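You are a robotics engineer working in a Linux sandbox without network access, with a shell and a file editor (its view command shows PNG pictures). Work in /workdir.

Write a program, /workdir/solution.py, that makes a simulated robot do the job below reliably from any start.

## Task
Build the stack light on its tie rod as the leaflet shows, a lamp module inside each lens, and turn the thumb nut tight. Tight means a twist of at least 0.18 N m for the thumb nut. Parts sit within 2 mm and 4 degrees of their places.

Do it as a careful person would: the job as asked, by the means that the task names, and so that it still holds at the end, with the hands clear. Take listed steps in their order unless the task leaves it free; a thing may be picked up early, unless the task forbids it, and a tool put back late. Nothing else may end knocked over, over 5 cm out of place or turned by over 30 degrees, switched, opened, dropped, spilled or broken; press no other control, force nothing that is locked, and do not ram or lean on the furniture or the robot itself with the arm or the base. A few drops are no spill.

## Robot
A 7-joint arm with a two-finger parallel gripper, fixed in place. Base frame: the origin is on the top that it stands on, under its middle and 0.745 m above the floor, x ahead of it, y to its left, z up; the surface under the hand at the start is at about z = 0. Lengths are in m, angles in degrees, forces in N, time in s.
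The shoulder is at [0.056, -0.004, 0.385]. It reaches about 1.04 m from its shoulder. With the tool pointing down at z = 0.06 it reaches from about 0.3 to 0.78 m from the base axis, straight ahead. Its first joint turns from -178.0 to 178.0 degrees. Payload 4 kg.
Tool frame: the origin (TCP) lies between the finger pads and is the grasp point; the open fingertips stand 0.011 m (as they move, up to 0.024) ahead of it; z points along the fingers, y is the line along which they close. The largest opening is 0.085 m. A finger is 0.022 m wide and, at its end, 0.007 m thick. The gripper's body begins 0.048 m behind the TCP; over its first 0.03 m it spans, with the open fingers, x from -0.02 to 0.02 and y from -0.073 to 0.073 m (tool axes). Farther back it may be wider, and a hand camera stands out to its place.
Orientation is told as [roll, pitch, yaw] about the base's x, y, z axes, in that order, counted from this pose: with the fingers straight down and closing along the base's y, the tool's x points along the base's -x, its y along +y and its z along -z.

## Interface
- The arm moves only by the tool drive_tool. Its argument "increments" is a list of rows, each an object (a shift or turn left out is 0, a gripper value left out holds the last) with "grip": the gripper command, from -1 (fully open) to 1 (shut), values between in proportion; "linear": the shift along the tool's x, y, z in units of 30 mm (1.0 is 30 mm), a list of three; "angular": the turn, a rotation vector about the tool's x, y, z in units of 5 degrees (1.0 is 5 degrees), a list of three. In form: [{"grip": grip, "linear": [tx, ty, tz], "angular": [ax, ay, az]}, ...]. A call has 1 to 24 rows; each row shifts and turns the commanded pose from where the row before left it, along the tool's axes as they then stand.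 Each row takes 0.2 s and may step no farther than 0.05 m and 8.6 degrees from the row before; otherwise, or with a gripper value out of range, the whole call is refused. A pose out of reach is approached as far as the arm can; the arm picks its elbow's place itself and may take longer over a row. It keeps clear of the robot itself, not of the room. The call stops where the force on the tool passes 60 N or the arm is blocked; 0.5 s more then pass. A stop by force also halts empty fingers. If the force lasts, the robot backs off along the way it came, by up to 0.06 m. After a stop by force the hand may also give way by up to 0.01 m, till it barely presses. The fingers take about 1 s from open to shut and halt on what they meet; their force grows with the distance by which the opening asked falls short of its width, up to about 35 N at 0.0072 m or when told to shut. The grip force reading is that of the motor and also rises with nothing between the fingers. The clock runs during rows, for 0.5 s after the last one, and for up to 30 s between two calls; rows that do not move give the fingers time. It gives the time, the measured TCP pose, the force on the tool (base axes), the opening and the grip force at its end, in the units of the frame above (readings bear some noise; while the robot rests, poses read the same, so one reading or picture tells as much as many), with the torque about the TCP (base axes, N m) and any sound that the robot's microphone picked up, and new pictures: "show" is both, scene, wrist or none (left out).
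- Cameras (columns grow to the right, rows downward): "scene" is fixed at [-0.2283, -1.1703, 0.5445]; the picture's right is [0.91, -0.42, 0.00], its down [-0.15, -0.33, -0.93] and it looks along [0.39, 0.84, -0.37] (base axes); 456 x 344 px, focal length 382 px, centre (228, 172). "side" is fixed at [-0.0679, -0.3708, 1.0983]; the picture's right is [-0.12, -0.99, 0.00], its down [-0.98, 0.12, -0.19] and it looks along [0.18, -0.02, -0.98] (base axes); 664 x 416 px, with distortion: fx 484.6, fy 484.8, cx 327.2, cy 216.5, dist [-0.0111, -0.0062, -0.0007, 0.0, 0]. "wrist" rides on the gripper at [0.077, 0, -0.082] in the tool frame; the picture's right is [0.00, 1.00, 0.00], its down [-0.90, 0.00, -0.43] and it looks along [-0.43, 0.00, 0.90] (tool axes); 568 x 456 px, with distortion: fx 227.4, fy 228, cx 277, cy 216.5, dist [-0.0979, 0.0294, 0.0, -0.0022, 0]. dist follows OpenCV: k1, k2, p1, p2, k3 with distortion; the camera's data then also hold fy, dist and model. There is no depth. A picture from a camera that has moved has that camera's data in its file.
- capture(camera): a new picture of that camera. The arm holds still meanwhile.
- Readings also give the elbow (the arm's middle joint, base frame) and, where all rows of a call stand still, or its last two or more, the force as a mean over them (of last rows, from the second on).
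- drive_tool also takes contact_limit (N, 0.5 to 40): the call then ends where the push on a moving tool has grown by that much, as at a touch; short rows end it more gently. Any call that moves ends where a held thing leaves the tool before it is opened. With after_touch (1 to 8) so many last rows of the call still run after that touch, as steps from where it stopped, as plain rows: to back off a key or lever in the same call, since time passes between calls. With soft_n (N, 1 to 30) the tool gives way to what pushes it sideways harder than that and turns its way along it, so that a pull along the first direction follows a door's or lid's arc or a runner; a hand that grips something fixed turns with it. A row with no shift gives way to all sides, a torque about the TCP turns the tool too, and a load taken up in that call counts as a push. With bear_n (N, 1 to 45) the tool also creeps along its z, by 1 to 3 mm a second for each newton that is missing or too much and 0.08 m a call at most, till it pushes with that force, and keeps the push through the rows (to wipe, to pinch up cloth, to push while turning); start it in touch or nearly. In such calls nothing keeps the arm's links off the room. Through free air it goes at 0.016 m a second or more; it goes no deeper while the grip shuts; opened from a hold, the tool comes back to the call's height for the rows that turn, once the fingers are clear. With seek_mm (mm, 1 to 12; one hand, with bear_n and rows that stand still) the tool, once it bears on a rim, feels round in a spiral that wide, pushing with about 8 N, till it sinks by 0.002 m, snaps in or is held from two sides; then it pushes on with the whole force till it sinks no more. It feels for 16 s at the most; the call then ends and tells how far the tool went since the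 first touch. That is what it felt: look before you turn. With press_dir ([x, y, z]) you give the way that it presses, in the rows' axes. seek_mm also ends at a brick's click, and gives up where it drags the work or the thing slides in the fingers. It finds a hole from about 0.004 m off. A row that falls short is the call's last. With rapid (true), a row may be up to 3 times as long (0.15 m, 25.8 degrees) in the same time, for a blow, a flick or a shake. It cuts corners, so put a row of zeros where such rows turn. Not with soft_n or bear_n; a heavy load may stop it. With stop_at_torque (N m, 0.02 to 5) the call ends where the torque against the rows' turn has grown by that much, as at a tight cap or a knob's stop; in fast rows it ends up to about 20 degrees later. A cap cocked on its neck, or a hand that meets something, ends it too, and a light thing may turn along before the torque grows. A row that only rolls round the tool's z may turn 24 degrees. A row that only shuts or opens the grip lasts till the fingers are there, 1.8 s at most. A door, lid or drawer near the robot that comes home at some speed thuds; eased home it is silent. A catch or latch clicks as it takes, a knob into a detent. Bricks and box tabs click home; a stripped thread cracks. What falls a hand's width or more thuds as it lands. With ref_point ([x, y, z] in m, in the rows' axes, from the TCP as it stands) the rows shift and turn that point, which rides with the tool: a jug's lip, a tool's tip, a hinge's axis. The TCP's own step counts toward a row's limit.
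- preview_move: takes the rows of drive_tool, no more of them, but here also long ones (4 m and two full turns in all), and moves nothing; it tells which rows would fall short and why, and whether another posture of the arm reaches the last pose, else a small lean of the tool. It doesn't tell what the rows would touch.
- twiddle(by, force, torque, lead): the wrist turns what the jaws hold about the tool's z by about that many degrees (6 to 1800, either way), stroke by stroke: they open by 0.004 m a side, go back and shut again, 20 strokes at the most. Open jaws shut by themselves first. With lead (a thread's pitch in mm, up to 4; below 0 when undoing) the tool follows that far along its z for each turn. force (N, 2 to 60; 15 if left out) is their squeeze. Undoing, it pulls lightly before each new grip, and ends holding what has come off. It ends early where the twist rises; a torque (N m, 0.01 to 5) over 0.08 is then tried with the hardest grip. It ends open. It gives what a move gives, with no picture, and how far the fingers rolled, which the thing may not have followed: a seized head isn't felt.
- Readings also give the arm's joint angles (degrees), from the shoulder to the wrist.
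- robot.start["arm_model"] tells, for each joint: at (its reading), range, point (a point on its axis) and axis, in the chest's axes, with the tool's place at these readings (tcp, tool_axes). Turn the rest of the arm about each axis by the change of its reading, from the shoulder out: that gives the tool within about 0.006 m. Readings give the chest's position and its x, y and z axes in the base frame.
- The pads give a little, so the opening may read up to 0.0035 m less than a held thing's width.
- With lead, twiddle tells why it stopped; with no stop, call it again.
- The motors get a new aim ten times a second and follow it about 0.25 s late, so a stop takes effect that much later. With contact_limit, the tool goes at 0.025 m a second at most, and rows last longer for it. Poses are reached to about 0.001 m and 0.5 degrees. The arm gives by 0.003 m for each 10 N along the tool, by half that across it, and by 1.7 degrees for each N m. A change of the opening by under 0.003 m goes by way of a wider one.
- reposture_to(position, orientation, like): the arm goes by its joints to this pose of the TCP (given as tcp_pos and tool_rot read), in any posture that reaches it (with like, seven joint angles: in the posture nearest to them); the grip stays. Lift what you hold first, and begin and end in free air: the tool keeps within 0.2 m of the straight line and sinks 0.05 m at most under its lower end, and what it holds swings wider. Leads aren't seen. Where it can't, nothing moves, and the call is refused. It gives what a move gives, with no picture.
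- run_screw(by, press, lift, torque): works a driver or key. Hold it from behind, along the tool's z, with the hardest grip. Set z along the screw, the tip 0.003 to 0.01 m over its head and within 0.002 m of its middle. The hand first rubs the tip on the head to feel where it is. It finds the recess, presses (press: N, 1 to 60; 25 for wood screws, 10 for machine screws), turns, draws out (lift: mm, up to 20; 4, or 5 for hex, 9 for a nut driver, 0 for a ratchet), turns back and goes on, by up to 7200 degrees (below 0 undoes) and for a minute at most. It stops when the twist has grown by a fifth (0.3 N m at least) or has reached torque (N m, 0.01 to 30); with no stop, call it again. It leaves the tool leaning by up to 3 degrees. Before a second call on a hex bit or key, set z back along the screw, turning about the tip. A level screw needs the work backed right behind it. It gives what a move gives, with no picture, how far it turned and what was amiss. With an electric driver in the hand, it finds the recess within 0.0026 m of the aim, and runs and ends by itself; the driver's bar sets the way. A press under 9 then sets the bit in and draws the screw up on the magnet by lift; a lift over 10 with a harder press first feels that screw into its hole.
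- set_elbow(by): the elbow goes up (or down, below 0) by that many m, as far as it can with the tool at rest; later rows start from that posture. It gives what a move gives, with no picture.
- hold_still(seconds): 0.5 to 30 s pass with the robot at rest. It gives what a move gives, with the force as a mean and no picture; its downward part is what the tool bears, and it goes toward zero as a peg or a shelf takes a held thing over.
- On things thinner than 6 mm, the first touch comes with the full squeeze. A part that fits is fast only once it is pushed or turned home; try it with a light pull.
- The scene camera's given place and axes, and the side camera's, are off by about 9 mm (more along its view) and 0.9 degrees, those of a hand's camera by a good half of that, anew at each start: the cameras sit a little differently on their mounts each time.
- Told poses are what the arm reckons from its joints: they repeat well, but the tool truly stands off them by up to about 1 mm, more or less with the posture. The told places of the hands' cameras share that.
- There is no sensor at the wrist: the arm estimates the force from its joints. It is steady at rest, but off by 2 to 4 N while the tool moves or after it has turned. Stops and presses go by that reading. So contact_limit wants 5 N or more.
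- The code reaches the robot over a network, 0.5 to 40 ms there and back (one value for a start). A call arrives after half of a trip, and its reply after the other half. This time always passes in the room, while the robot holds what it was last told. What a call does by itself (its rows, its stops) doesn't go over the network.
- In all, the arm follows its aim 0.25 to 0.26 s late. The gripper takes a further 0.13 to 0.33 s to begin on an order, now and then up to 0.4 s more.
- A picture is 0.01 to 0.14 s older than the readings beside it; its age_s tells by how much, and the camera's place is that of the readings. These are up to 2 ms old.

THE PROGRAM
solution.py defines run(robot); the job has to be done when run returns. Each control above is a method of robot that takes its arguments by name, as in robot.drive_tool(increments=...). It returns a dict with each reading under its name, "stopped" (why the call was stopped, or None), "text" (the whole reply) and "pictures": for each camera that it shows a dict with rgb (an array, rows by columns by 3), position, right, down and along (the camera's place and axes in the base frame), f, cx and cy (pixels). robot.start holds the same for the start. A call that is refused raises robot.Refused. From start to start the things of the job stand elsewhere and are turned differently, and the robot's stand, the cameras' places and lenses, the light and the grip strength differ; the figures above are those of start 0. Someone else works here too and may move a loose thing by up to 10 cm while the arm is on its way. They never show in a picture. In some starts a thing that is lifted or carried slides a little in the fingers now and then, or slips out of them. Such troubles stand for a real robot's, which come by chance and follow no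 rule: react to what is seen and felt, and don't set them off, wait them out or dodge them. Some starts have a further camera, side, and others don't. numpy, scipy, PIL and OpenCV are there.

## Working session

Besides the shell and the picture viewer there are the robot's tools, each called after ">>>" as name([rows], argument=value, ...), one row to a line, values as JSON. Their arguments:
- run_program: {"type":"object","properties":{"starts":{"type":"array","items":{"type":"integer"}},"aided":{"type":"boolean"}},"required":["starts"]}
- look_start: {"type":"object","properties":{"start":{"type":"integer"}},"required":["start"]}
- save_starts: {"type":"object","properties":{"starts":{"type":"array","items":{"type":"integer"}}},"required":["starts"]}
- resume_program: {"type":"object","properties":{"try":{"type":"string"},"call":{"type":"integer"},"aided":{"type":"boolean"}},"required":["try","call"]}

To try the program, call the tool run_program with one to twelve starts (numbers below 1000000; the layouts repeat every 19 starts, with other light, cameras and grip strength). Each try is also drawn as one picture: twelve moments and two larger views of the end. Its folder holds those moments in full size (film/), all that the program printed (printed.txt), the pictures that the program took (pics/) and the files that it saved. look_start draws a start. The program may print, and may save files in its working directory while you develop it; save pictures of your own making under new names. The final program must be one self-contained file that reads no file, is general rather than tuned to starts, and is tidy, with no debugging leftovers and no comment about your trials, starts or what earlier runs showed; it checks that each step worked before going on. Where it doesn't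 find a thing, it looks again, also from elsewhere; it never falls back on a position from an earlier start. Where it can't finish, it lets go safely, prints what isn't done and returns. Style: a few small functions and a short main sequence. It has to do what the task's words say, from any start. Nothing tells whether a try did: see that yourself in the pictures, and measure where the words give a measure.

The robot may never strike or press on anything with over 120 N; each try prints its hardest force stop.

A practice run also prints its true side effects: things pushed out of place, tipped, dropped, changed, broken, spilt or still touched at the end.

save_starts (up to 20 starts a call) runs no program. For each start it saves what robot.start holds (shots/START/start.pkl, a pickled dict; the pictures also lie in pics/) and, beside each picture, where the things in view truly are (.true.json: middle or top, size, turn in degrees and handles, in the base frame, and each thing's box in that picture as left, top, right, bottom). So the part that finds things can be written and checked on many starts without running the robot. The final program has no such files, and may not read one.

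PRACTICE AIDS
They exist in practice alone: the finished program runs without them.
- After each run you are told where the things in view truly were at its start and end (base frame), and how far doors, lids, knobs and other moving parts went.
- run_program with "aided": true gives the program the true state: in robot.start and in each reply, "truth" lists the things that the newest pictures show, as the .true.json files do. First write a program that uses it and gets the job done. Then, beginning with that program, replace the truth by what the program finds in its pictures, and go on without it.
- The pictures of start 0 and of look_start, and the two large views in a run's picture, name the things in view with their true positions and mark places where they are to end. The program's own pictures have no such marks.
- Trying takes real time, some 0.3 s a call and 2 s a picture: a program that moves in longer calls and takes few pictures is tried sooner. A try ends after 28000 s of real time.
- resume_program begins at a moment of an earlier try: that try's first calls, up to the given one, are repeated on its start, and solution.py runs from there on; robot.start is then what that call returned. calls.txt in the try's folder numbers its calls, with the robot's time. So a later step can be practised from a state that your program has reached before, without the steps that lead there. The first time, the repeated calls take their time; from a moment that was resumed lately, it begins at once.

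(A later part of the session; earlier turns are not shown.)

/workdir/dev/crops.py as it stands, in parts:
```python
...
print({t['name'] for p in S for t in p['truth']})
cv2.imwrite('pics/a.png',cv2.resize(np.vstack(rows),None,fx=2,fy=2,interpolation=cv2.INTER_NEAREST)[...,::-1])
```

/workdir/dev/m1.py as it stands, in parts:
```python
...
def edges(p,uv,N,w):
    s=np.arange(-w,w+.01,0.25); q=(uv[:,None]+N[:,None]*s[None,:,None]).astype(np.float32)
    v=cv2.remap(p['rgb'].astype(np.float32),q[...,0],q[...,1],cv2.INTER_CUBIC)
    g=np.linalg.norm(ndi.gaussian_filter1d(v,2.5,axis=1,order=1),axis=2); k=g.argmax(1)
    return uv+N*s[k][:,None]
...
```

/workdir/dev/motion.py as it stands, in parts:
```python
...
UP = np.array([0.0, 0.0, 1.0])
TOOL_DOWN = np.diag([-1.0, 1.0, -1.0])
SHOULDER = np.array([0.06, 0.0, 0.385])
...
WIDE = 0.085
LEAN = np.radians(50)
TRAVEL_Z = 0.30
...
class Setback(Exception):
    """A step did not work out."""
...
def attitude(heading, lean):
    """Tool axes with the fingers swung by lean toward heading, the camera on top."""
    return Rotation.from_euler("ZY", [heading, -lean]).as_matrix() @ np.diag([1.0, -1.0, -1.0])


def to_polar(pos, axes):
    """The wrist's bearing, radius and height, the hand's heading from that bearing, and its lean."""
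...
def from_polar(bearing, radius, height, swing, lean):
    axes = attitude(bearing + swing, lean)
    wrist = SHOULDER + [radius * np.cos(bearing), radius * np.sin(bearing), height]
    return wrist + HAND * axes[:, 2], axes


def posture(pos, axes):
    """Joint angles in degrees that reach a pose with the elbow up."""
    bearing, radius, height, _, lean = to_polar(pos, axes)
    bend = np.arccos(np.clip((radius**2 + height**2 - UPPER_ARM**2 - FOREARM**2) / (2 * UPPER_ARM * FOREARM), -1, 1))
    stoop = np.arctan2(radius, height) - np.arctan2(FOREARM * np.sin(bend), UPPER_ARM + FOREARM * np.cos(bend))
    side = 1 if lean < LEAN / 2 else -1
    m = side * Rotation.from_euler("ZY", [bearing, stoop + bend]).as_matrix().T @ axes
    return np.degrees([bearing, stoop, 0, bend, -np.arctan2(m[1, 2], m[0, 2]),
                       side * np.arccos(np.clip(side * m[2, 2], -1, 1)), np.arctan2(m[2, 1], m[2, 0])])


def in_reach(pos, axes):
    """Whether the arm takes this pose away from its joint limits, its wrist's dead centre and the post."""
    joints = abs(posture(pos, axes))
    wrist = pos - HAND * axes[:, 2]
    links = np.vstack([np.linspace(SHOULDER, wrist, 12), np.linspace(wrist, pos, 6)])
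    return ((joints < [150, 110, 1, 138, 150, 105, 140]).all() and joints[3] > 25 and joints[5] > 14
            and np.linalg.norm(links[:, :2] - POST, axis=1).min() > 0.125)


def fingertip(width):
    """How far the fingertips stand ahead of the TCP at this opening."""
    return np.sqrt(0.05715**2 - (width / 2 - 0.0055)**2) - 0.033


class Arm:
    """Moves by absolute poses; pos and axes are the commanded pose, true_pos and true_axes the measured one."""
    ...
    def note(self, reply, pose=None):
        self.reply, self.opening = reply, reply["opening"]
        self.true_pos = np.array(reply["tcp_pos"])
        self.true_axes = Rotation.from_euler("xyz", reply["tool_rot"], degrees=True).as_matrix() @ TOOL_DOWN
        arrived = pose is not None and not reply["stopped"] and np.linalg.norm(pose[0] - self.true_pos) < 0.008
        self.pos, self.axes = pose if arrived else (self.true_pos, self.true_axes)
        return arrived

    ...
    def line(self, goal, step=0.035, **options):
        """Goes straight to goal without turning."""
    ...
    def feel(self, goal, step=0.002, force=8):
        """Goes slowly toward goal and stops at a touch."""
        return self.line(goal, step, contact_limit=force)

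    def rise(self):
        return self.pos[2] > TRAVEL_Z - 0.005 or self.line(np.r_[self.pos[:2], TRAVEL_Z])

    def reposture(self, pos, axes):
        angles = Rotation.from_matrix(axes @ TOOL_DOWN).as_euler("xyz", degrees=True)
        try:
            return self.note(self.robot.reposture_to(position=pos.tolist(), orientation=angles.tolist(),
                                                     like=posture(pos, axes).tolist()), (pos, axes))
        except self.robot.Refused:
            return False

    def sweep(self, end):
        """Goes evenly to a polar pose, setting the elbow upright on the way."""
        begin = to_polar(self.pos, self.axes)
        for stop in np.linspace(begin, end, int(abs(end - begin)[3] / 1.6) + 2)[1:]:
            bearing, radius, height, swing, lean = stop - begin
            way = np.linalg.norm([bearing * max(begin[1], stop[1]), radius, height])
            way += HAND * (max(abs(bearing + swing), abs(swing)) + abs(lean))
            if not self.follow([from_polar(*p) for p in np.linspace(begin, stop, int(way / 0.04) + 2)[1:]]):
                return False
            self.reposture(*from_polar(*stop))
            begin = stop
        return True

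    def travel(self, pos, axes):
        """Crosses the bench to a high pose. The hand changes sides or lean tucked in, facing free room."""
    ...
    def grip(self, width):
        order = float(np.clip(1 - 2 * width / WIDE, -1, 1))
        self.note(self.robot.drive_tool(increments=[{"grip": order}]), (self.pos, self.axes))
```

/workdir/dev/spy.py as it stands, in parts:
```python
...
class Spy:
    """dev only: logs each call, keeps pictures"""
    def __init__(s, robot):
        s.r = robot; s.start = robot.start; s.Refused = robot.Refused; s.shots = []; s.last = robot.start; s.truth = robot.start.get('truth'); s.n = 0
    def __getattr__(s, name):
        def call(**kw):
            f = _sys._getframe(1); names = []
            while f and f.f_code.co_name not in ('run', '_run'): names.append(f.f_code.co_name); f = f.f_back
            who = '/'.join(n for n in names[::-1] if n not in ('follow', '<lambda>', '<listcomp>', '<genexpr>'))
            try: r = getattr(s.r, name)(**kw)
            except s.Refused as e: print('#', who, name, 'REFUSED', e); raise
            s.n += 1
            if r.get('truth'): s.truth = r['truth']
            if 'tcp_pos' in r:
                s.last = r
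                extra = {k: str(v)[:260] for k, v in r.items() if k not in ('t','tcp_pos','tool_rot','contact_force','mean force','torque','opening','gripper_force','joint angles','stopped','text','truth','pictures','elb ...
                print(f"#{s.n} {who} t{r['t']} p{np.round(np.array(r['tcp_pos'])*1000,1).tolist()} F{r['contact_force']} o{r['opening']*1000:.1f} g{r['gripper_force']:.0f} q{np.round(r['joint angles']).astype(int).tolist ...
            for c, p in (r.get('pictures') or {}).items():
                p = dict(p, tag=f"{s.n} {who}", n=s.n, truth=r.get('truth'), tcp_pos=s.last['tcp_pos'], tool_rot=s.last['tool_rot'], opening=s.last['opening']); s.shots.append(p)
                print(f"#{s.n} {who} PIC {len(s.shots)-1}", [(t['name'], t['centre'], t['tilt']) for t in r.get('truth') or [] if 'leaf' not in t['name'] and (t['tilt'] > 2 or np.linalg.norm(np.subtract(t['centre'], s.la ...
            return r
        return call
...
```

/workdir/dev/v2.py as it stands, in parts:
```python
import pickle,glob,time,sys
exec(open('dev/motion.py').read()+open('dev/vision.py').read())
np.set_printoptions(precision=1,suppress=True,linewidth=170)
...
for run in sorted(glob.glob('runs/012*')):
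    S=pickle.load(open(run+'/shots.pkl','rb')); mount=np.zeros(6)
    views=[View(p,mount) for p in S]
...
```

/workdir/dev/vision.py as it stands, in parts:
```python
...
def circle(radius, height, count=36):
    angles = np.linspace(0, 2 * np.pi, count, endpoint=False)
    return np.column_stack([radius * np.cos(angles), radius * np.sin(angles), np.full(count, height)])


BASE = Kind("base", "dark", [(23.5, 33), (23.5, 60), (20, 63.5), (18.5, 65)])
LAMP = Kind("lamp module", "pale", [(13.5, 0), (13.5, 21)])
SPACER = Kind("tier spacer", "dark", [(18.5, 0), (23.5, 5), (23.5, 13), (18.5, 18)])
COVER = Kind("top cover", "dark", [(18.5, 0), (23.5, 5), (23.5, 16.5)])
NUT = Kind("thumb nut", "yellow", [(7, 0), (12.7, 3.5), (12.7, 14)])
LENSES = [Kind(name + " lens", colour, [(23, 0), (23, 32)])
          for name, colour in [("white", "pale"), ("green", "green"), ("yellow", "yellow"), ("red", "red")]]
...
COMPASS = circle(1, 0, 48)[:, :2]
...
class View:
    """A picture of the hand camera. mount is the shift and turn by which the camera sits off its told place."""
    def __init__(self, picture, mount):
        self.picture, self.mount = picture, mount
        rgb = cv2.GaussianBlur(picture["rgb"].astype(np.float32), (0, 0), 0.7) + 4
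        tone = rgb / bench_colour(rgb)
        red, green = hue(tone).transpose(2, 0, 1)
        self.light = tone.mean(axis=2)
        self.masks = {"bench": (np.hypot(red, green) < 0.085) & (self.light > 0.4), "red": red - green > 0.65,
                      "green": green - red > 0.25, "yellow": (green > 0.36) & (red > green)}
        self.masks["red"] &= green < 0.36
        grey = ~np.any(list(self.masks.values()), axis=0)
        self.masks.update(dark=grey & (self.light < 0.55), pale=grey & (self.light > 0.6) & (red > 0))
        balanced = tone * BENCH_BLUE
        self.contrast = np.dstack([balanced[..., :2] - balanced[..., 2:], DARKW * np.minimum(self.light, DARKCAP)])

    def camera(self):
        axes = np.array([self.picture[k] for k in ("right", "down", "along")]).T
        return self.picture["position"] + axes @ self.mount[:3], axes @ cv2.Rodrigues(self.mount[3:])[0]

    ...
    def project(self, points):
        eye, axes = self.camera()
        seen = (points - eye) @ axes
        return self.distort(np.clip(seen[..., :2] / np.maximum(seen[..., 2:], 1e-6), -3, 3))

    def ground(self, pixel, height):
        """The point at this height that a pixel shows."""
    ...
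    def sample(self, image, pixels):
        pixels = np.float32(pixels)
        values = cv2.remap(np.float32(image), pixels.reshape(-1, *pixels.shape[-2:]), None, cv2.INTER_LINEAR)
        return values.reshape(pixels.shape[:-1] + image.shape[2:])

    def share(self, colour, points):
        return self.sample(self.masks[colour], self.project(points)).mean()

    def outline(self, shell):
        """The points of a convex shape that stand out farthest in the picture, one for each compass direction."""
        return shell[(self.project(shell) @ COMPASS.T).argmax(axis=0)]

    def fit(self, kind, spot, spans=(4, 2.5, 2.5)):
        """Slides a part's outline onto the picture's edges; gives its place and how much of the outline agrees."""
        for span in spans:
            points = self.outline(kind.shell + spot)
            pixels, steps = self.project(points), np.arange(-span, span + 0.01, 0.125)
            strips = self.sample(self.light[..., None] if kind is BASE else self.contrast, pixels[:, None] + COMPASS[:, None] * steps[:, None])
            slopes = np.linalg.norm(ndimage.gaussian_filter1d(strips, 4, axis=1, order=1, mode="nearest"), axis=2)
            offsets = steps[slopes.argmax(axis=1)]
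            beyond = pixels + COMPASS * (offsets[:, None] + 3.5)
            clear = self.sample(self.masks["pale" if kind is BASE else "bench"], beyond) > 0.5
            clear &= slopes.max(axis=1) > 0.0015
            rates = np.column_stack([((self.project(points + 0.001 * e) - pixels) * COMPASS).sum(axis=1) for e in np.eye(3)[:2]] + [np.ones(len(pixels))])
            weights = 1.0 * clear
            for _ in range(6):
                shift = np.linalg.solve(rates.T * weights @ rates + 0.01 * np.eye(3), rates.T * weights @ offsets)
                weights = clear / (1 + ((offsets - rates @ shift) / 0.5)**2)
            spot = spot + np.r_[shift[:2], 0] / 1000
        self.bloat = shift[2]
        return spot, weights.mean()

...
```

```bash
cd /workdir && python - <<'E'
s=open('dev/vision.py').read()
s=s.replace("""        self.contrast = np.dstack([balanced[..., :2] - balanced[..., 2:], DARKW * np.minimum(self.light, DARKCAP)])
""","""        self.tint = balanced[..., :2] - balanced[..., 2:]
""")
a=s.index("    def fit(self")
s=s[:a]+'''    def edges(self, kind, pixels, span):
        """How far outside the outline's pixels the picture's edges lie, and which of them stand clear."""
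        image, behind = (self.light[..., None], "pale") if kind is BASE else (self.tint, "bench")
        steps = np.arange(-span, span + 0.01, 0.125)
        strips = self.sample(image, pixels[:, None] + COMPASS[:, None] * steps[:, None])
        slopes = np.linalg.norm(ndimage.gaussian_filter1d(strips, 4, axis=1, order=1, mode="nearest"), axis=2)
        offsets = steps[slopes.argmax(axis=1)]
        beyond = self.sample(self.masks[behind], pixels + COMPASS * (offsets[:, None] + 3.5))
        return offsets, (beyond > 0.5) & (slopes.max(axis=1) > 0.0015)

    def fit(self, kind, spot):
        """Slides a part's outline onto the edges; gives its place and the share of the outline that agrees."""
        for span in (5, 2.5, 2.5):
            points = self.outline(kind.shell + spot)
            pixels = self.project(points)
            offsets, clear = self.edges(kind, pixels, span)
            moves = (self.project(points + 0.001 * np.eye(3)[:2, None]) - pixels) * COMPASS
            rates, weights = np.column_stack([*moves.sum(axis=2), np.ones(len(pixels))]), clear
            for _ in range(6):
                shift = np.linalg.solve(rates.T * weights @ rates + 0.01 * np.eye(3), rates.T * weights @ offsets)
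                weights = clear / (1 + ((offsets - rates @ shift) / 0.5)**2)
            spot = spot + np.r_[shift[:2], 0] / 1000
        self.bloat = shift[2]  #DEV
        return spot, weights.mean() * (-1.6 < shift[2] < 1.1)

    def looks_like(self, kind, spot):
        """Tells apart things with the same outline."""
        top = spot + UP * kind.height
        if kind in LENSES:
            wall = spot + kind.middle + circle(0.0217, 0)
            colours = [c for c in ("green", "yellow", "red") if self.share(c, wall) > 0.25] or ["pale"]
            return colours == [kind.colour] and self.share("bench", spot + kind.middle + circle(0.002, 0)) > 0.5
        if kind is BASE:
            return self.share("pale", spot + circle(0.038, 0)) > 0.3 and self.share("bench", spot + circle(0.075, 0)) > 0.25
        bore, face, rim = (np.median(self.sample(self.light, self.project(top + circle(r, 0)))) for r in (0.002, 0.009, 0.019))
        if kind in (SPACER, COVER):
            return (face > 1.5 * rim) == (kind is COVER) and self.share("bench", top + circle(0.011, 0)) < 0.3
        return bore < 0.97 * face and self.share(kind.colour, top + circle(0.009, 0)) > 0.8

    def find(self, kind):
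        """The places of all things of a kind that this picture shows standing on the bench."""
        eye, spots = self.camera()[0], []
        for contour in cv2.findContours(np.uint8(self.masks[kind.colour]), cv2.RETR_LIST, cv2.CHAIN_APPROX_SIMPLE)[0]:
            blob = cv2.moments(cv2.convexHull(contour))
            if blob["m00"] < 30:
                continue
            spot = self.ground(np.array([blob["m10"], blob["m01"]]) / blob["m00"], kind.middle[2]) - kind.middle
            area = cv2.contourArea(np.float32(self.project(self.outline(kind.shell + spot))))
            if np.linalg.norm(eye - spot) < 1.4 * eye[2] and 0.45 * area < blob["m00"] < 1.7 * area:
                spot, agreement = self.fit(kind, spot)
                if agreement > 0.55 and self.looks_like(kind, spot) and not any(near(spot, s) for s in spots):
                    spots.append(spot)
        return spots


def near(spot, other, distance=0.02):
    return np.linalg.norm((spot - other)[..., :2], axis=-1) < distance


def calibrate(views, mount):
    """Sets the camera's mount so that all views put each thing in the same place."""
    def disagreement(guess):
        mount[:] = guess / 1000
        places = np.array([view.ground(pixel, kind.middle[2]) for view, kind, pixel, _ in sights])
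        return 1000 * np.concatenate([places[i, :2] - places[j, :2] for i, j in pairs] + [mount / 20])

    for _ in range(2):
        sights = [(view, kind, view.project(spot + kind.middle), spot)
                  for view in views for kind in KINDS for spot in view.find(kind)]
        pairs = [(i, j) for i, a in enumerate(sights) for j, b in enumerate(sights[:i])
                 if a[1] is b[1] and near(a[3], b[3], 0.025)]
        mount[:] = least_squares(disagreement, 1000 * mount, loss="soft_l1", f_scale=0.5).x / 1000
    print('mount', np.round(mount * 1000, 1), len(sights), np.median(abs(disagreement(mount * 1000))))  #DEV
'''
open('dev/vision.py','w').write(s)
m=open('dev/motion.py').read()
m=m.replace("int(abs(end - begin)[3] / 1.6) + 2","int(abs(end - begin)[3] / 0.7) + 2")
open('dev/motion.py','w').write(m)
E
cat > dev/job.py <<'E'


CELL = 0.004
GRID = np.dstack(np.mgrid[-0.5:1.1:CELL, -1.1:1.1:CELL, 0:1])
LEVELS = np.array([0, 0.012, 0.025, 0.04, 0.06, 0.085, 0.11, 0.15, 0.2, 0.25, 0.3])
AMPLE = 0.02
PLAY = 0.02
ROD_TIP = 0.234
STACK = [(kind, seat + 0.04 * tier) for tier, lens in enumerate(LENSES)
         for kind, seat in [(LAMP, 0.065), (lens, 0.06), (SPACER if tier < 3 else COVER, 0.087)]]


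class Bench:
    """What the hand camera has shown: the rod, the loose parts, and how high anything else may stand."""

    def __init__(self, robot):
        self.robot, self.mount, self.rod, self.parts = robot, np.zeros(6), None, []
        self.heights = np.where(near(GRID, SHOULDER, 0.38), 0.11, 1.0)

    def view(self):
        return View(self.robot.capture(camera="wrist")["pictures"]["wrist"], self.mount)

    def forget(self, spot):
        self.parts = [part for part in self.parts if not near(part[1], spot)]

    def learn(self, view):
        bare = ndimage.binary_erosion(view.masks["bench"])
        for level in LEVELS:
            cells = self.heights > level
            seen = view.sample(bare, view.project(GRID + level * UP)) > 0.99
            self.heights[cells & seen] = level
        for kind in KINDS[1:]:
            for spot in view.find(kind):
                if near(spot, self.rod, 0.6) and not near(spot, self.rod, 0.05):
                    self.forget(spot)
                    self.parts.append((kind, spot))
                    self.heights[near(GRID, spot, kind.radius + 0.014)] = 0
        self.heights[near(GRID, self.rod, 0.075) & (self.heights > 0)] = LEVELS[1]

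    def room(self, target):
        """For each level and cell, the distance to the nearest thing that stands higher, the target aside."""
        heights = self.heights.copy()
        for radius, height, spot in [(k.radius, k.height, s) for k, s in self.parts] + [(BASE.radius, ROD_TIP, self.rod)]:
            if not near(spot, target):
                heights = np.maximum(heights, height * near(GRID, spot, radius + CELL / 2))
        return CELL * np.array([cv2.distanceTransform(np.uint8(heights <= level), cv2.DIST_L2, 5) for level in LEVELS])


def hand_points(width):
    """Points that fill the hand and wrist at this opening, in the tool's axes."""
    boxes = [(-0.011, 0.011, width / 2 + 0.009, -0.015, 0.022), (-0.02, 0.02, width / 2 + 0.032, -0.045, -0.015),
             (-0.02, 0.02, 0.073, -0.1, -0.045), (-0.056, 0.097, 0.02, -0.12, -0.08),
             (-0.048, 0.08, 0.05, -0.25, -0.1), (-0.07, 0.07, 0.08, -0.38, -0.25)]
    return np.vstack([np.stack(np.meshgrid(*(np.linspace(a, b, int((b - a) / 0.012) + 2) for a, b in
                                             [(x0, x1), (-y, y), (z0, z1)])), axis=-1).reshape(-1, 3)
                      for x0, x1, y, z0, z1 in boxes])


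def above(pos):
    return np.r_[pos[:2], TRAVEL_Z]


def hold_point(kind, axes):
    """From the middle of a held part's underside to the TCP. The pads' lowest point is on the part's axis."""
    corner = -0.011 if axes[2, 0] > 0.1 else 0
    return 0.0025 * UP - axes @ [corner, 0, fingertip(2 * kind.radius)]


def approach(arm, bench, kind, spot, lean):
    """The best attitude for holding a part at this spot: its merit, the room around the hand, and the axes."""
    room, hand, options = bench.room(spot), hand_points(2 * kind.radius + PLAY), [(-1, -1, None)]
    for heading in np.radians(np.arange(0, 360, 5)):
        axes = attitude(heading, lean)
        pos = spot + hold_point(kind, axes)
        if all(in_reach(p, axes) for p in np.linspace(pos, above(pos), 3)):
            points = pos + hand @ axes.T
            cells = np.clip(np.round((points - GRID[0, 0])[:, :2] / CELL).astype(int), 0, np.array(GRID.shape[:2]) - 1)
            gaps = np.minimum(room[np.searchsorted(LEVELS[1:], points[:, 2]), cells[:, 0], cells[:, 1]], AMPLE)
            detour = abs(to_polar(pos, axes)[3] - to_polar(arm.pos, arm.axes)[3] * (lean > 0))
            ease = min(abs(posture(pos, axes)[5]), 35) / 35
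            options.append((gaps.min() - 0.1 * np.mean(gaps == 0) - 0.002 * detour + 0.004 * ease, gaps.min(), axes))
    return max(options, key=lambda option: option[0])


def look_around(arm, bench, centre):
    """Yields views from a ring of places over the bench."""
    for angle, swing in [(45, 1), (None, 1.2), (135, 1), (180, 1), (-135, -1), (-45, -1), (None, -1.2)]:
        spot = centre if angle is None else centre + 0.17 * attitude(arm.free_bearing + np.radians(angle), 0)[:, 0]
        poses = [(above(spot), attitude(heading, LEAN)) for heading in np.radians(np.arange(0, 360, 10))]
        poses = [pose for pose in poses if in_reach(*pose)]
        if poses and arm.travel(*min(poses, key=lambda pose: abs(to_polar(*pose)[3] - swing))):
            yield bench.view()


def find_base(arm, bench):
    """Looks down from high up, turning farther and farther, until the base shows."""
    views = []
    for bearing in np.clip(arm.free_bearing + np.radians([0, 30, 60, -30, -60, -100, 100]), -2.3, 1.7):
        pose = from_polar(bearing, 0.33, 0.38, 0, 0)
        if not arm.reposture(*pose):
            arm.sweep(to_polar(*pose))
        views.append(bench.view())
        for bench.rod in views[-1].find(BASE):
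            arm.free_bearing = np.arctan2(*(bench.rod - SHOULDER)[1::-1])
            return views
    raise Setback("the base with the tie rod is nowhere to be seen")


def measure_rod(bench, view):
    spot, agreement = view.fit(BASE, bench.rod)
    print('rod', np.round(spot * 1000, 1), agreement, view.bloat)  #DEV
    if agreement > 0.35:
        bench.rod = spot


def survey(arm, bench):
    """Maps the bench, calibrates the camera and gives the attitude in which parts go onto the rod."""
    views = find_base(arm, bench)
    views += look_around(arm, bench, bench.rod)
    calibrate(views, bench.mount)
    bench.rod = np.median([spot for view in views for spot in view.find(BASE)], axis=0)
    print('rod', np.round(bench.rod * 1000, 1))  #DEV
    for view in views:
        bench.learn(view)
    axes = approach(arm, bench, SPACER, bench.rod + BASE.height * UP, LEAN)[2]
    pos = bench.rod + hold_point(SPACER, axes)
    arm.travel(above(pos), axes)
    for height in (0.18, 0.11):
        arm.feel(pos + height * UP, 0.02)
        views.append(bench.view())
    calibrate(views, bench.mount)
    for view in views[-2:]:
        measure_rod(bench, view)
    return axes


def locate(arm, bench, kind, lean):
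    """The spot of the handiest part of this kind, the room around the hand there, and the hand's axes."""
    views = look_around(arm, bench, bench.rod)
    while not any(k is kind for k, _ in bench.parts):
        arm.grip(WIDE)
        view = next(views, None)
        if view is None:
            raise Setback(f"no {kind.name} is to be seen")
        bench.learn(view)
    options = [(*approach(arm, bench, kind, spot, lean), spot) for k, spot in bench.parts if k is kind]
    return max(options, key=lambda option: option[0])[1:]


def pick(arm, bench, kind, lean):
    for _ in range(4):
        gap, axes, spot = locate(arm, bench, kind, lean)
        print('plan', kind.name, np.round(spot * 1000, 1), gap)  #DEV
        if axes is None:
            raise Setback(f"the {kind.name} is out of reach")
        hold = hold_point(kind, axes)
        if near(arm.pos, spot + hold, 0.01) and np.allclose(axes, arm.axes, atol=0.02):
            break
        if not arm.travel(above(spot + hold), axes):
            raise Setback("the arm was held up")
        bench.learn(bench.view())
    arm.grip(2 * kind.radius + PLAY)
    bench.forget(spot)
    arm.line(spot + hold + 0.055 * UP)
    view = bench.view()
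    spots = [s for s in view.find(kind) if near(s, spot, 0.008)]
    print('close', kind.name, np.round(view.fit(kind, spot)[0] * 1000, 1), view.fit(kind, spot)[1], view.bloat, len(spots))  #DEV
    if not spots:
        raise Setback(f"the {kind.name} is not where it was")
    arm.line(spots[0] + hold + 0.045 * UP)
    arm.feel(spots[0] + hold, 0.005)
    if arm.pos[2] > hold[2] + 0.003:
        raise Setback(f"the hand met something beside the {kind.name}")
    arm.grip(2 * kind.radius - 0.008)
    check_held(arm, bench, kind)


def check_held(arm, bench, kind):
    view = bench.view()  #DEV
    nominal = arm.true_pos - hold_point(kind, arm.true_axes)  #DEV
    spot, agreement = view.fit(kind, nominal)  #DEV
    print('held', kind.name, np.round(nominal * 1000, 1), np.round(attitude(to_polar(arm.pos, arm.axes)[[0, 3]].sum(), 0).T @ (spot - nominal) * 1000, 1), round(agreement, 2), round(view.bloat, 2))  #DEV
    if abs(arm.opening - 2 * kind.radius) > 0.003:
        raise Setback(f"the {kind.name} is not in the hand")


def thread(arm, bench, kind, seat, axes):
    pos = bench.rod + hold_point(kind, axes)
    arm.rise()
    check_held(arm, bench, kind)  #DEV
    arm.travel(above(pos), axes)
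    arm.line(pos + (ROD_TIP + 0.008) * UP, 0.02)
    check_held(arm, bench, kind)
    if arm.feel(pos + (seat + 0.01) * UP, 0.01):
        arm.feel(pos + (seat - 0.004) * UP)
    print('SEAT', kind.name, round((arm.true_pos[2] - pos[2] - seat) * 1000, 1))  #DEV
    if arm.true_pos[2] - pos[2] > seat + 0.003:
        check_held(arm, bench, kind)
    arm.grip(2 * kind.radius + PLAY)
    arm.line(arm.pos - 0.05 * axes[:, 2])


def run(robot):
    arm, bench = Arm(robot), Bench(robot)
    axes = survey(arm, bench)
    for kind, seat in STACK:
        for _ in range(3):
            try:
                pick(arm, bench, kind, LEAN)
                thread(arm, bench, kind, seat, axes)
                break
            except Setback as setback:
                print('SETBACK', setback)
                arm.rise()
                arm.grip(WIDE)
                bench.learn(bench.view())
        else:
            return
    pick(arm, bench, NUT, 0)
    axes = attitude(arm.free_bearing, 0)
    pos = bench.rod + hold_point(NUT, axes)
    arm.travel(above(pos), axes)
    arm.line(pos + (ROD_TIP + 0.008) * UP, 0.02)
    check_held(arm, bench, NUT)
    arm.feel(pos + 0.22 * UP, force=6)
    check_held(arm, bench, NUT)
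    for _ in range(3):
        reply = robot.twiddle(by=1800, force=15, torque=0.25, lead=1.0)
        print(reply['text'])
        arm.note(reply)
        bench.view()
    arm.rise()
    bench.view()
E
cat > dev/build.sh <<'E'
#!/bin/bash
cd /workdir; cat dev/motion.py dev/vision.py dev/job.py dev/spy.py > solution.py
E
chmod +x dev/build.sh; dev/build.sh
cat > dev/v3.py <<'E'
import pickle,glob,time,sys,types
exec(open('dev/motion.py').read()+open('dev/vision.py').read()+open('dev/job.py').read())
np.set_printoptions(precision=1,suppress=True,linewidth=170)
ims=[]
for run in sorted(glob.glob(sys.argv[1])):
    S=pickle.load(open(run+'/shots.pkl','rb'))[:8]; b=Bench(None); t0=time.time()
    views=[View(p,b.mount) for p in S]; calibrate(views,b.mount); t1=time.time()
    b.rod=np.median([s for v in views for s in v.find(BASE)],0)
    for v in views: b.learn(v)
    t2=time.time()
    arm=Arm(types.SimpleNamespace(start=S[-1])); print(run,len(b.parts),'t',t1-t0,t2-t1)
    im=cv2.applyColorMap(np.uint8(np.clip(b.heights/0.35,0,1)**.5*255),cv2.COLORMAP_TURBO)
    px=lambda p:tuple(((p-GRID[0,0])[1::-1]/CELL).round().astype(int).tolist())
    for k,s in b.parts+[(SPACER,b.rod+0.065*UP)]:
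        m,g,ax=approach(arm,b,k,s,0 if k is NUT else LEAN)
        print(k.name[:6],round(g*1000),ax is not None and round(np.degrees(to_polar(s,ax)[3])),end=' | ')
        cv2.circle(im,px(s),int(k.radius/CELL),(255,255,255),1)
        if ax is not None: cv2.line(im,px(s),px(s-0.31*ax[:,2]),(255,0,255),1)
    print(time.time()-t2); ims.append(im)
cv2.imwrite('pics/a.png',np.vstack([np.hstack(ims[:3]),np.hstack(ims[3:6])]))
E
python dev/v3.py 'runs/012*'
```

```text
mount [  0.9  -0.1   1.  -11.    1.2  -6.3] 38 0.3139395411001145
runs/012_start12 13 t 3.239980459213257 3.034742832183838
lamp m 0 124 | tier s 12 113 | lamp m 8 -97 | lamp m 8 -66 | tier s 20 48 | thumb  -1000 False | lamp m 0 -84 | tier s 20 -110 | top co 0 -139 | green  4 73 | white  16 -31 | yellow 4 -128 | red le 6 -56 | tier s 20 89 | 1.7835595607757568
mount [-0.8 -2.3  9.7  2.9 -6.4 -0.8] 41 0.1968224619790654
runs/012_start25 13 t 3.4965221881866455 2.726118803024292
lamp m 13 41 | red le 20 116 | tier s 20 -134 | lamp m 20 -118 | lamp m 20 -115 | tier s 8 70 | lamp m 9 -94 | top co 20 -119 | tier s 20 -93 | thumb  20 2 | white  20 -86 | green  20 29 | yellow 20 6 | tier s 20 -67 | 1.834876537322998
mount [-4.9 -4.8  5.1 -8.8 -4.4  3.7] 53 0.25212479963705736
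runs/012_start27 13 t 4.070844650268555 2.9494564533233643
lamp m 0 122 | lamp m 8 113 | top co 13 129 | lamp m 8 104 | lamp m 16 132 | thumb  -1000 False | tier s 12 137 | white  20 -116 | yellow 6 -122 | tier s 20 44 | tier s 20 27 | green  14 35 | red le 20 58 | tier s 20 -99 | 1.7128851413726807
mount [ 3.1 -1.8  8.2 -2.   4.4 -0.8] 54 0.16027508237798083
runs/012_start36 13 t 3.4686741828918457 2.9049696922302246
tier s 20 117 | tier s 14 67 | lamp m 20 -29 | lamp m 11 -52 | top co 20 -64 | white  9 -60 | green  0 -135 | red le 0 -103 | lamp m 12 75 | yellow 20 108 | lamp m 14 -96 | tier s 16 0 | thumb  20 -26 | tier s 20 -63 | 1.845141887664795
mount [-2.1  2.   2.8 -1.   7.5 -4.3] 48 0.30495685098028136
runs/012_start39 13 t 3.82676362991333 3.4567513465881348
tier s 0 -137 | white  4 96 | red le 20 107 | lamp m 9 -59 | lamp m 4 -91 | lamp m 20 -16 | tier s 16 -31 | top co 20 -70 | yellow 11 54 | tier s 14 -115 | thumb  -1000 False | lamp m 20 -114 | green  20 71 | tier s 20 -49 | 1.7301442623138428
mount [-9.4 -1.4 14.1  1.4 -3.8  1.9] 58 0.2996023360615496
runs/012_start47 13 t 3.7637908458709717 3.277984619140625
lamp m 20 76 | tier s 16 118 | lamp m 20 -42 | lamp m 18 -52 | lamp m 0 -56 | tier s 0 -79 | tier s 20 -80 | white  20 135 | yellow 0 -97 | red le 17 -70 | top co 0 -53 | thumb  20 -1 | green  13 5 | tier s 20 -47 | 1.8811814785003662
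```

View /workdir/pics/a.png

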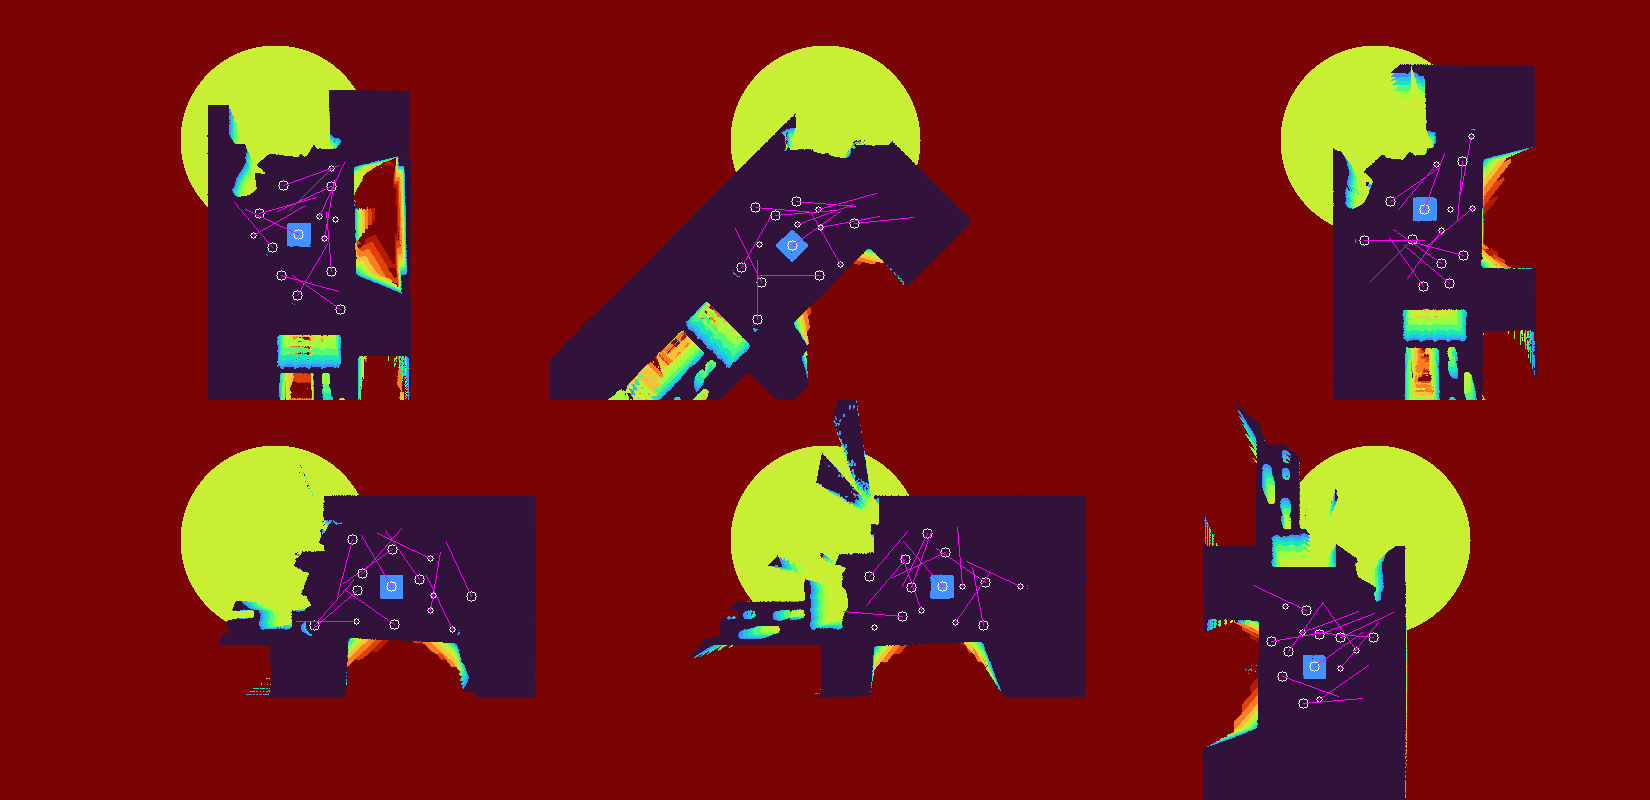

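```bash
cd /workdir && cat > dev/h1.py <<'E'
import pickle
exec(open('dev/motion.py').read()+open('dev/vision.py').read())
S=pickle.load(open('runs/007_start0/shots.pkl','rb')); m=np.load('dev/m0.npy')[:6]; ims=[]
for i in (1,5):
    p=S[i]; v=View(p,m); R=Rotation.from_euler("xyz",p["tool_rot"],degrees=True).as_matrix()@TOOL_DOWN; w=p['opening']; t=fingertip(w)
    im=cv2.resize(np.uint8(255*(p['rgb']/255.)**0.55),None,fx=4,fy=4,interpolation=cv2.INTER_CUBIC)
    for d0,d1,y,x in [(0,.018,.009,.011),(.018,.033,.016,.012),(.033,.043,.026,.014),(.043,.07,.034,.014)]:
        for sx,col in((1,(255,0,0)),(-1,(0,255,0))):
            P=np.array([[sx*x,w/2,t-d0],[sx*x,w/2+y,t-d0],[sx*x,w/2+y,t-d1],[sx*x,w/2,t-d1]])
            cv2.polylines(im,[np.int32((v.project(p['tcp_pos']+P@R.T)+.5)*4)],True,col,1)
    ims.append(im[900:1700,600:2000])
cv2.imwrite('pics/a.png',np.vstack(ims)[...,::-1])
E
python dev/h1.py
```

```text
(no output)
```

View /workdir/pics/a.png

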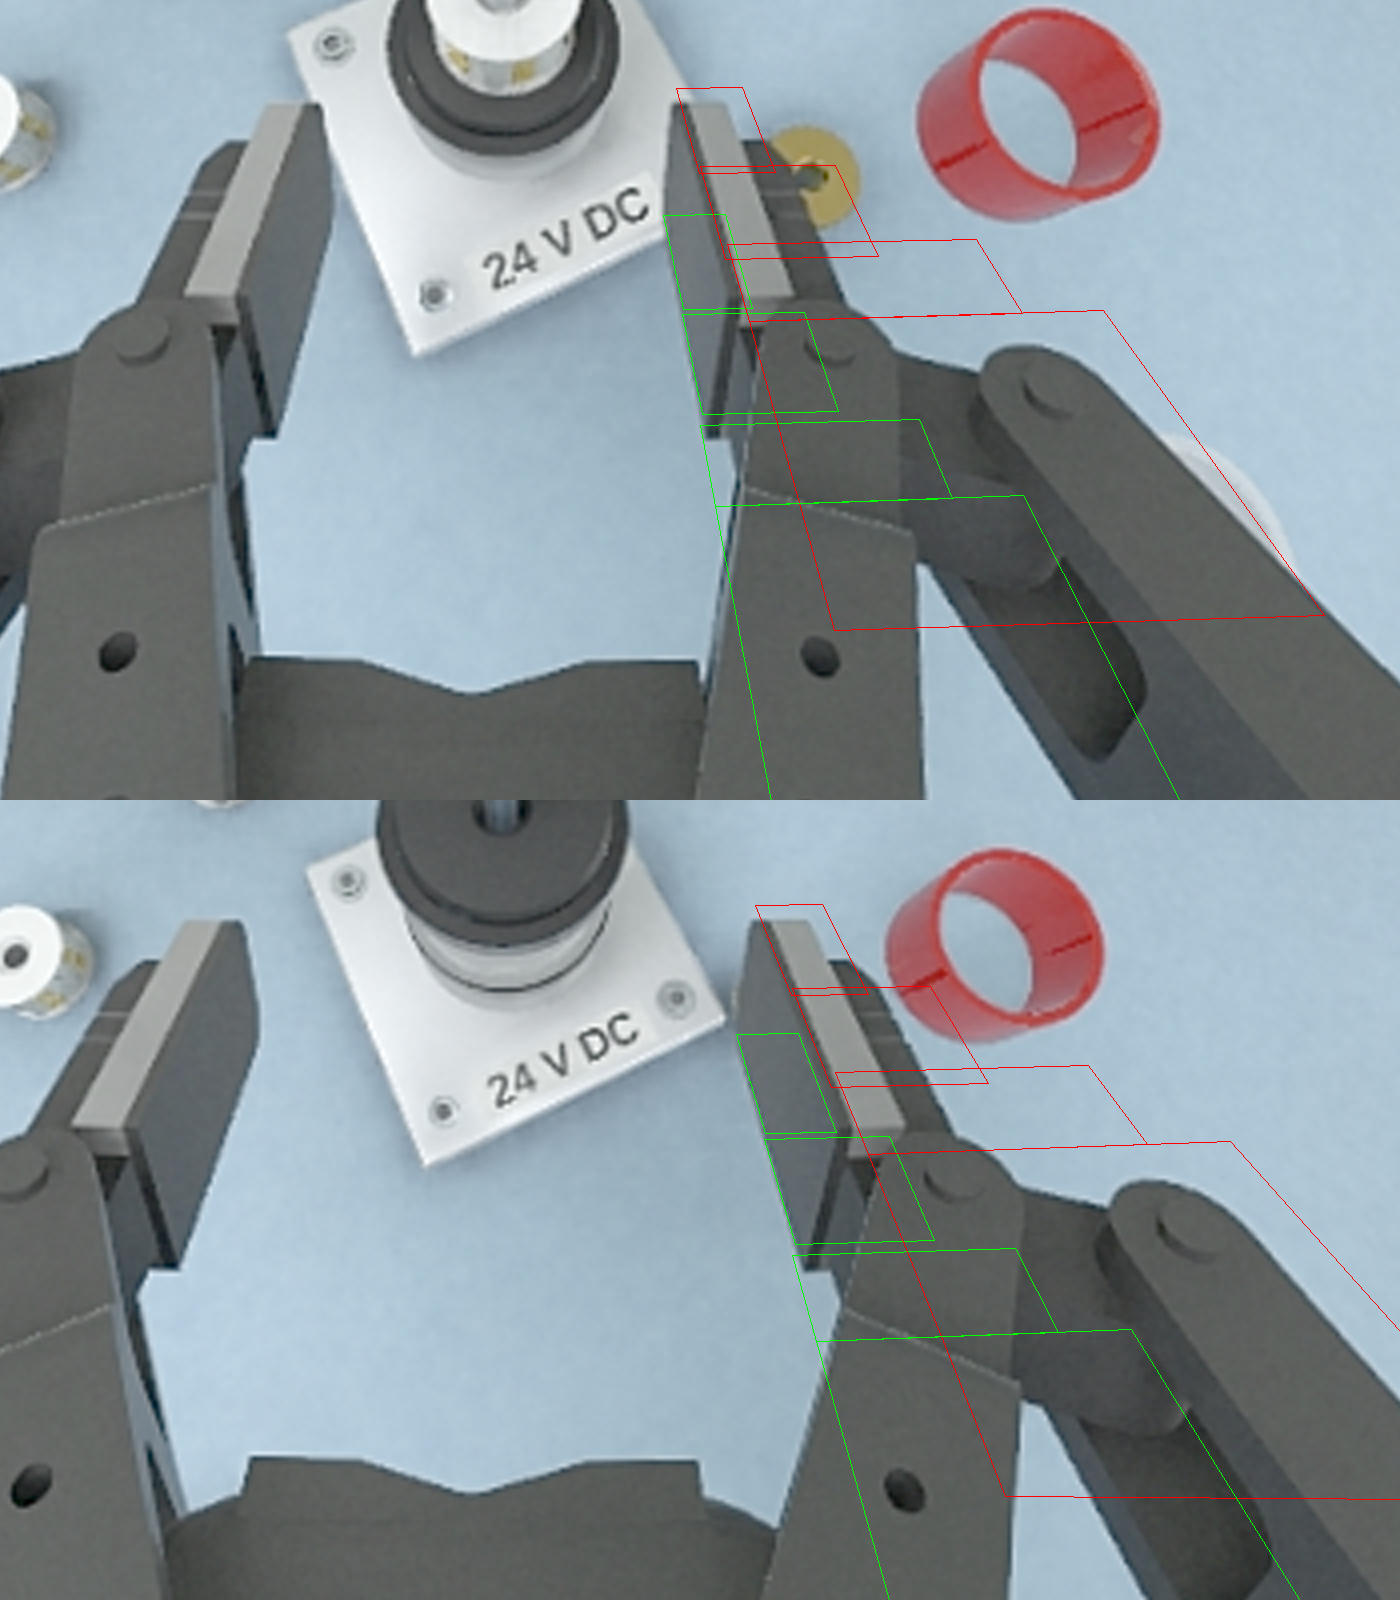

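```bash
cd /workdir && python - <<'E'
s=open('dev/job.py').read()
s=s.replace("""    boxes = [(-0.011, 0.011, width / 2 + 0.009, -0.015, 0.022), (-0.02, 0.02, width / 2 + 0.032, -0.045, -0.015),
             (-0.02, 0.02, 0.073, -0.1, -0.045), (-0.056, 0.097, 0.02, -0.12, -0.08),
""","""    boxes = [(-0.011, 0.011, width / 2 + 0.008, 0.006, 0.022), (-0.011, 0.011, width / 2 + 0.015, -0.024, 0.006),
             (-0.014, 0.014, width / 2 + 0.034, -0.048, -0.024),
             (-0.02, 0.02, 0.073, -0.1, -0.048), (-0.056, 0.097, 0.02, -0.12, -0.08),
""")
s=s.replace("LEVELS = np.array([0, 0.012, 0.025, 0.04, 0.06, 0.085, 0.11,","LEVELS = np.array([0, 0.01, 0.023, 0.036, 0.055, 0.08, 0.11,")
s=s.replace("AMPLE = 0.02\nPLAY = 0.02","AMPLE = 0.012\nPLAY = 0.014")
s=s.replace("heights = self.heights.copy()","heights = np.maximum(self.heights, 0.11 * STAND)")
s=s.replace("AMPLE =","STAND = (abs(GRID[..., :2] - [-0.04, 0.045]) < [0.11, 0.18]).all(axis=2) | near(GRID, 0, 0.13)\nAMPLE =")
s=s.replace("""            cells = self.heights > level
            seen = view.sample(bare, view.project(GRID + level * UP)) > 0.99
            self.heights[cells & seen] = level
""","""            seen = view.sample(bare, view.project(GRID + level * UP)) > 0.99
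            self.heights[seen & (self.heights > level)] = level
""")
open('dev/job.py','w').write(s)
m=open('dev/motion.py').read()
m=m.replace("side = 1 if lean < LEAN / 2 else -1","side = 1 if lean < 0.1 and stoop + bend < np.pi else -1")
m=m.replace("""joints[3] > 25 and joints[5] > 14
""","""joints[3] > 25 and (joints[5] > 14 or axes[2, 0] < 0.1)
""")
open('dev/motion.py','w').write(m)
E
dev/build.sh; python dev/v3.py 'runs/012*'
```

```text
mount [  0.9  -0.1   1.  -11.    1.2  -6.3] 38 0.3139395411001145
runs/012_start12 13 t 3.1338584423065186 3.324678897857666
lamp m 0 124 | tier s 12 113 | lamp m 11 -97 | lamp m 8 -66 | tier s 12 41 | thumb  12 3 | lamp m 4 85 | tier s 12 -110 | top co 0 -139 | green  6 73 | white  12 -38 | yellow 12 -124 | red le 9 -56 | tier s 12 89 | 1.8806169033050537
mount [-0.8 -2.3  9.7  2.9 -6.4 -0.8] 41 0.1968224619790654
runs/012_start25 13 t 3.213193655014038 2.6589431762695312
lamp m 11 41 | red le 12 -22 | tier s 12 -134 | lamp m 12 -118 | lamp m 12 -99 | tier s 12 58 | lamp m 12 -94 | top co 12 -119 | tier s 12 -93 | thumb  12 2 | white  12 -86 | green  12 29 | yellow 12 -2 | tier s 12 -67 | 1.763519287109375
mount [-4.9 -4.8  5.1 -8.8 -4.4  3.7] 53 0.25212479963705736
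runs/012_start27 13 t 3.8419907093048096 2.9158740043640137
lamp m 0 122 | lamp m 8 113 | top co 12 129 | lamp m 12 104 | lamp m 12 113 | thumb  12 2 | tier s 12 137 | white  12 -116 | yellow 6 -122 | tier s 12 36 | tier s 12 11 | green  12 27 | red le 12 51 | tier s 12 -99 | 1.8244869709014893
mount [ 3.1 -1.8  8.2 -2.   4.4 -0.8] 54 0.16027508237798083
runs/012_start36 13 t 3.5167062282562256 2.8070781230926514
tier s 12 124 | tier s 12 61 | lamp m 12 -29 | lamp m 12 -64 | top co 12 -64 | white  9 -60 | green  4 116 | red le 0 -103 | lamp m 12 75 | yellow 12 94 | lamp m 12 -91 | tier s 12 -120 | thumb  12 -1 | tier s 12 -63 | 1.8264060020446777
mount [-2.1  2.   2.8 -1.   7.5 -4.3] 48 0.30495685098028136
runs/012_start39 13 t 3.362701416015625 2.8968491554260254
tier s 0 -139 | white  9 81 | red le 12 103 | lamp m 12 -52 | lamp m 12 -118 | lamp m 12 -50 | tier s 12 -52 | top co 12 -64 | yellow 12 54 | tier s 12 -111 | thumb  12 -44 | lamp m 12 -109 | green  12 -72 | tier s 12 -49 | 1.8292856216430664
mount [-9.4 -1.4 14.1  1.4 -3.8  1.9] 58 0.2996023360615496
runs/012_start47 13 t 3.6733157634735107 2.904812812805176
lamp m 12 63 | tier s 12 89 | lamp m 12 -42 | lamp m 12 -52 | lamp m 8 84 | tier s 6 -79 | tier s 12 -51 | white  12 -102 | yellow 0 -97 | red le 12 -70 | top co 8 18 | thumb  12 -1 | green  12 -12 | tier s 12 -47 | 1.8499908447265625
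```

>>> run_program(starts=[0], aided=true)

```text
start 0: the program ran to its end; ended at 199 s after 133 calls; force stops 0; side effects: none; picture: runs/013_start0/film.png
truly, at the start (base frame, m): lamp module middle [0.245, -0.262, 0.011], turned 162.0 degrees; white lens middle [0.049, -0.464, 0.016], turned -137.0 degrees; tier spacer middle [0.338, -0.234, 0.009], turned -89.0 degrees; lamp module middle [0.076, -0.341, 0.011], turned -153.0 degrees; green lens middle [0.339, -0.61, 0.016], turned -151.0 degrees; tier spacer middle [0.134, -0.196, 0.009], turned -140.0 degrees; lamp module middle [0.077, -0.264, 0.011], turned -140.0 degrees; yellow lens middle [0.166, -0.685, 0.016], turned 16.0 degrees; tier spacer middle [0.277, -0.449, 0.009], turned 136.0 degrees; lamp module middle [0.284, -0.329, 0.011], turned -23.0 degrees; red lens middle [0.136, -0.501, 0.016], turned 39.0 degrees; top cover middle [0.226, -0.584, 0.009], turned -79.0 degrees; thumb nut middle [0.148, -0.444, 0.007], turned 84.0 degrees
truly, at the end (base frame, m): lamp module middle [0.245, -0.262, 0.011], turned 162.0 degrees; white lens middle [0.196, -0.385, 0.076], turned 168.0 degrees; tier spacer middle [0.338, -0.234, 0.009], turned -89.0 degrees; lamp module middle [0.076, -0.341, 0.011], turned -153.0 degrees; green lens middle [0.339, -0.61, 0.016], turned -151.0 degrees; tier spacer middle [0.134, -0.196, 0.009], turned -140.0 degrees; lamp module middle [0.077, -0.264, 0.011], turned -140.0 degrees; yellow lens middle [0.166, -0.685, 0.016], turned 16.0 degrees; tier spacer middle [0.277, -0.449, 0.009], turned 136.0 degrees; lamp module middle [0.196, -0.385, 0.076], turned -33.0 degrees; red lens middle [0.136, -0.501, 0.016], turned 39.0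 degrees; top cover middle [0.226, -0.584, 0.009], turned -79.0 degrees; thumb nut middle [0.148, -0.444, 0.007], turned 84.0 degrees
g0 q[-6 63 7 135 -125 -35 -14]   
#130 pick/view PIC 25 
close tier spacer [ 134.3 -196.3    0. ] 0.9493187170277103 -0.377821116101505 0
SETBACK the tier spacer is not where it was
#131 rise/line t197.5 p[140.8 -190.4 299.8] F[0.5 -0.3 -0.6] o61.1 g0 q[-12 19 -1 134 -144 -70 20]   
#132 grip t198.8 p[141.7 -190.9 299.7] F[0.7 -0.3 -1.1] o85.3 g0 q[-12 20 -1 134 -144 -70 20]   
#133 view PIC 26
```

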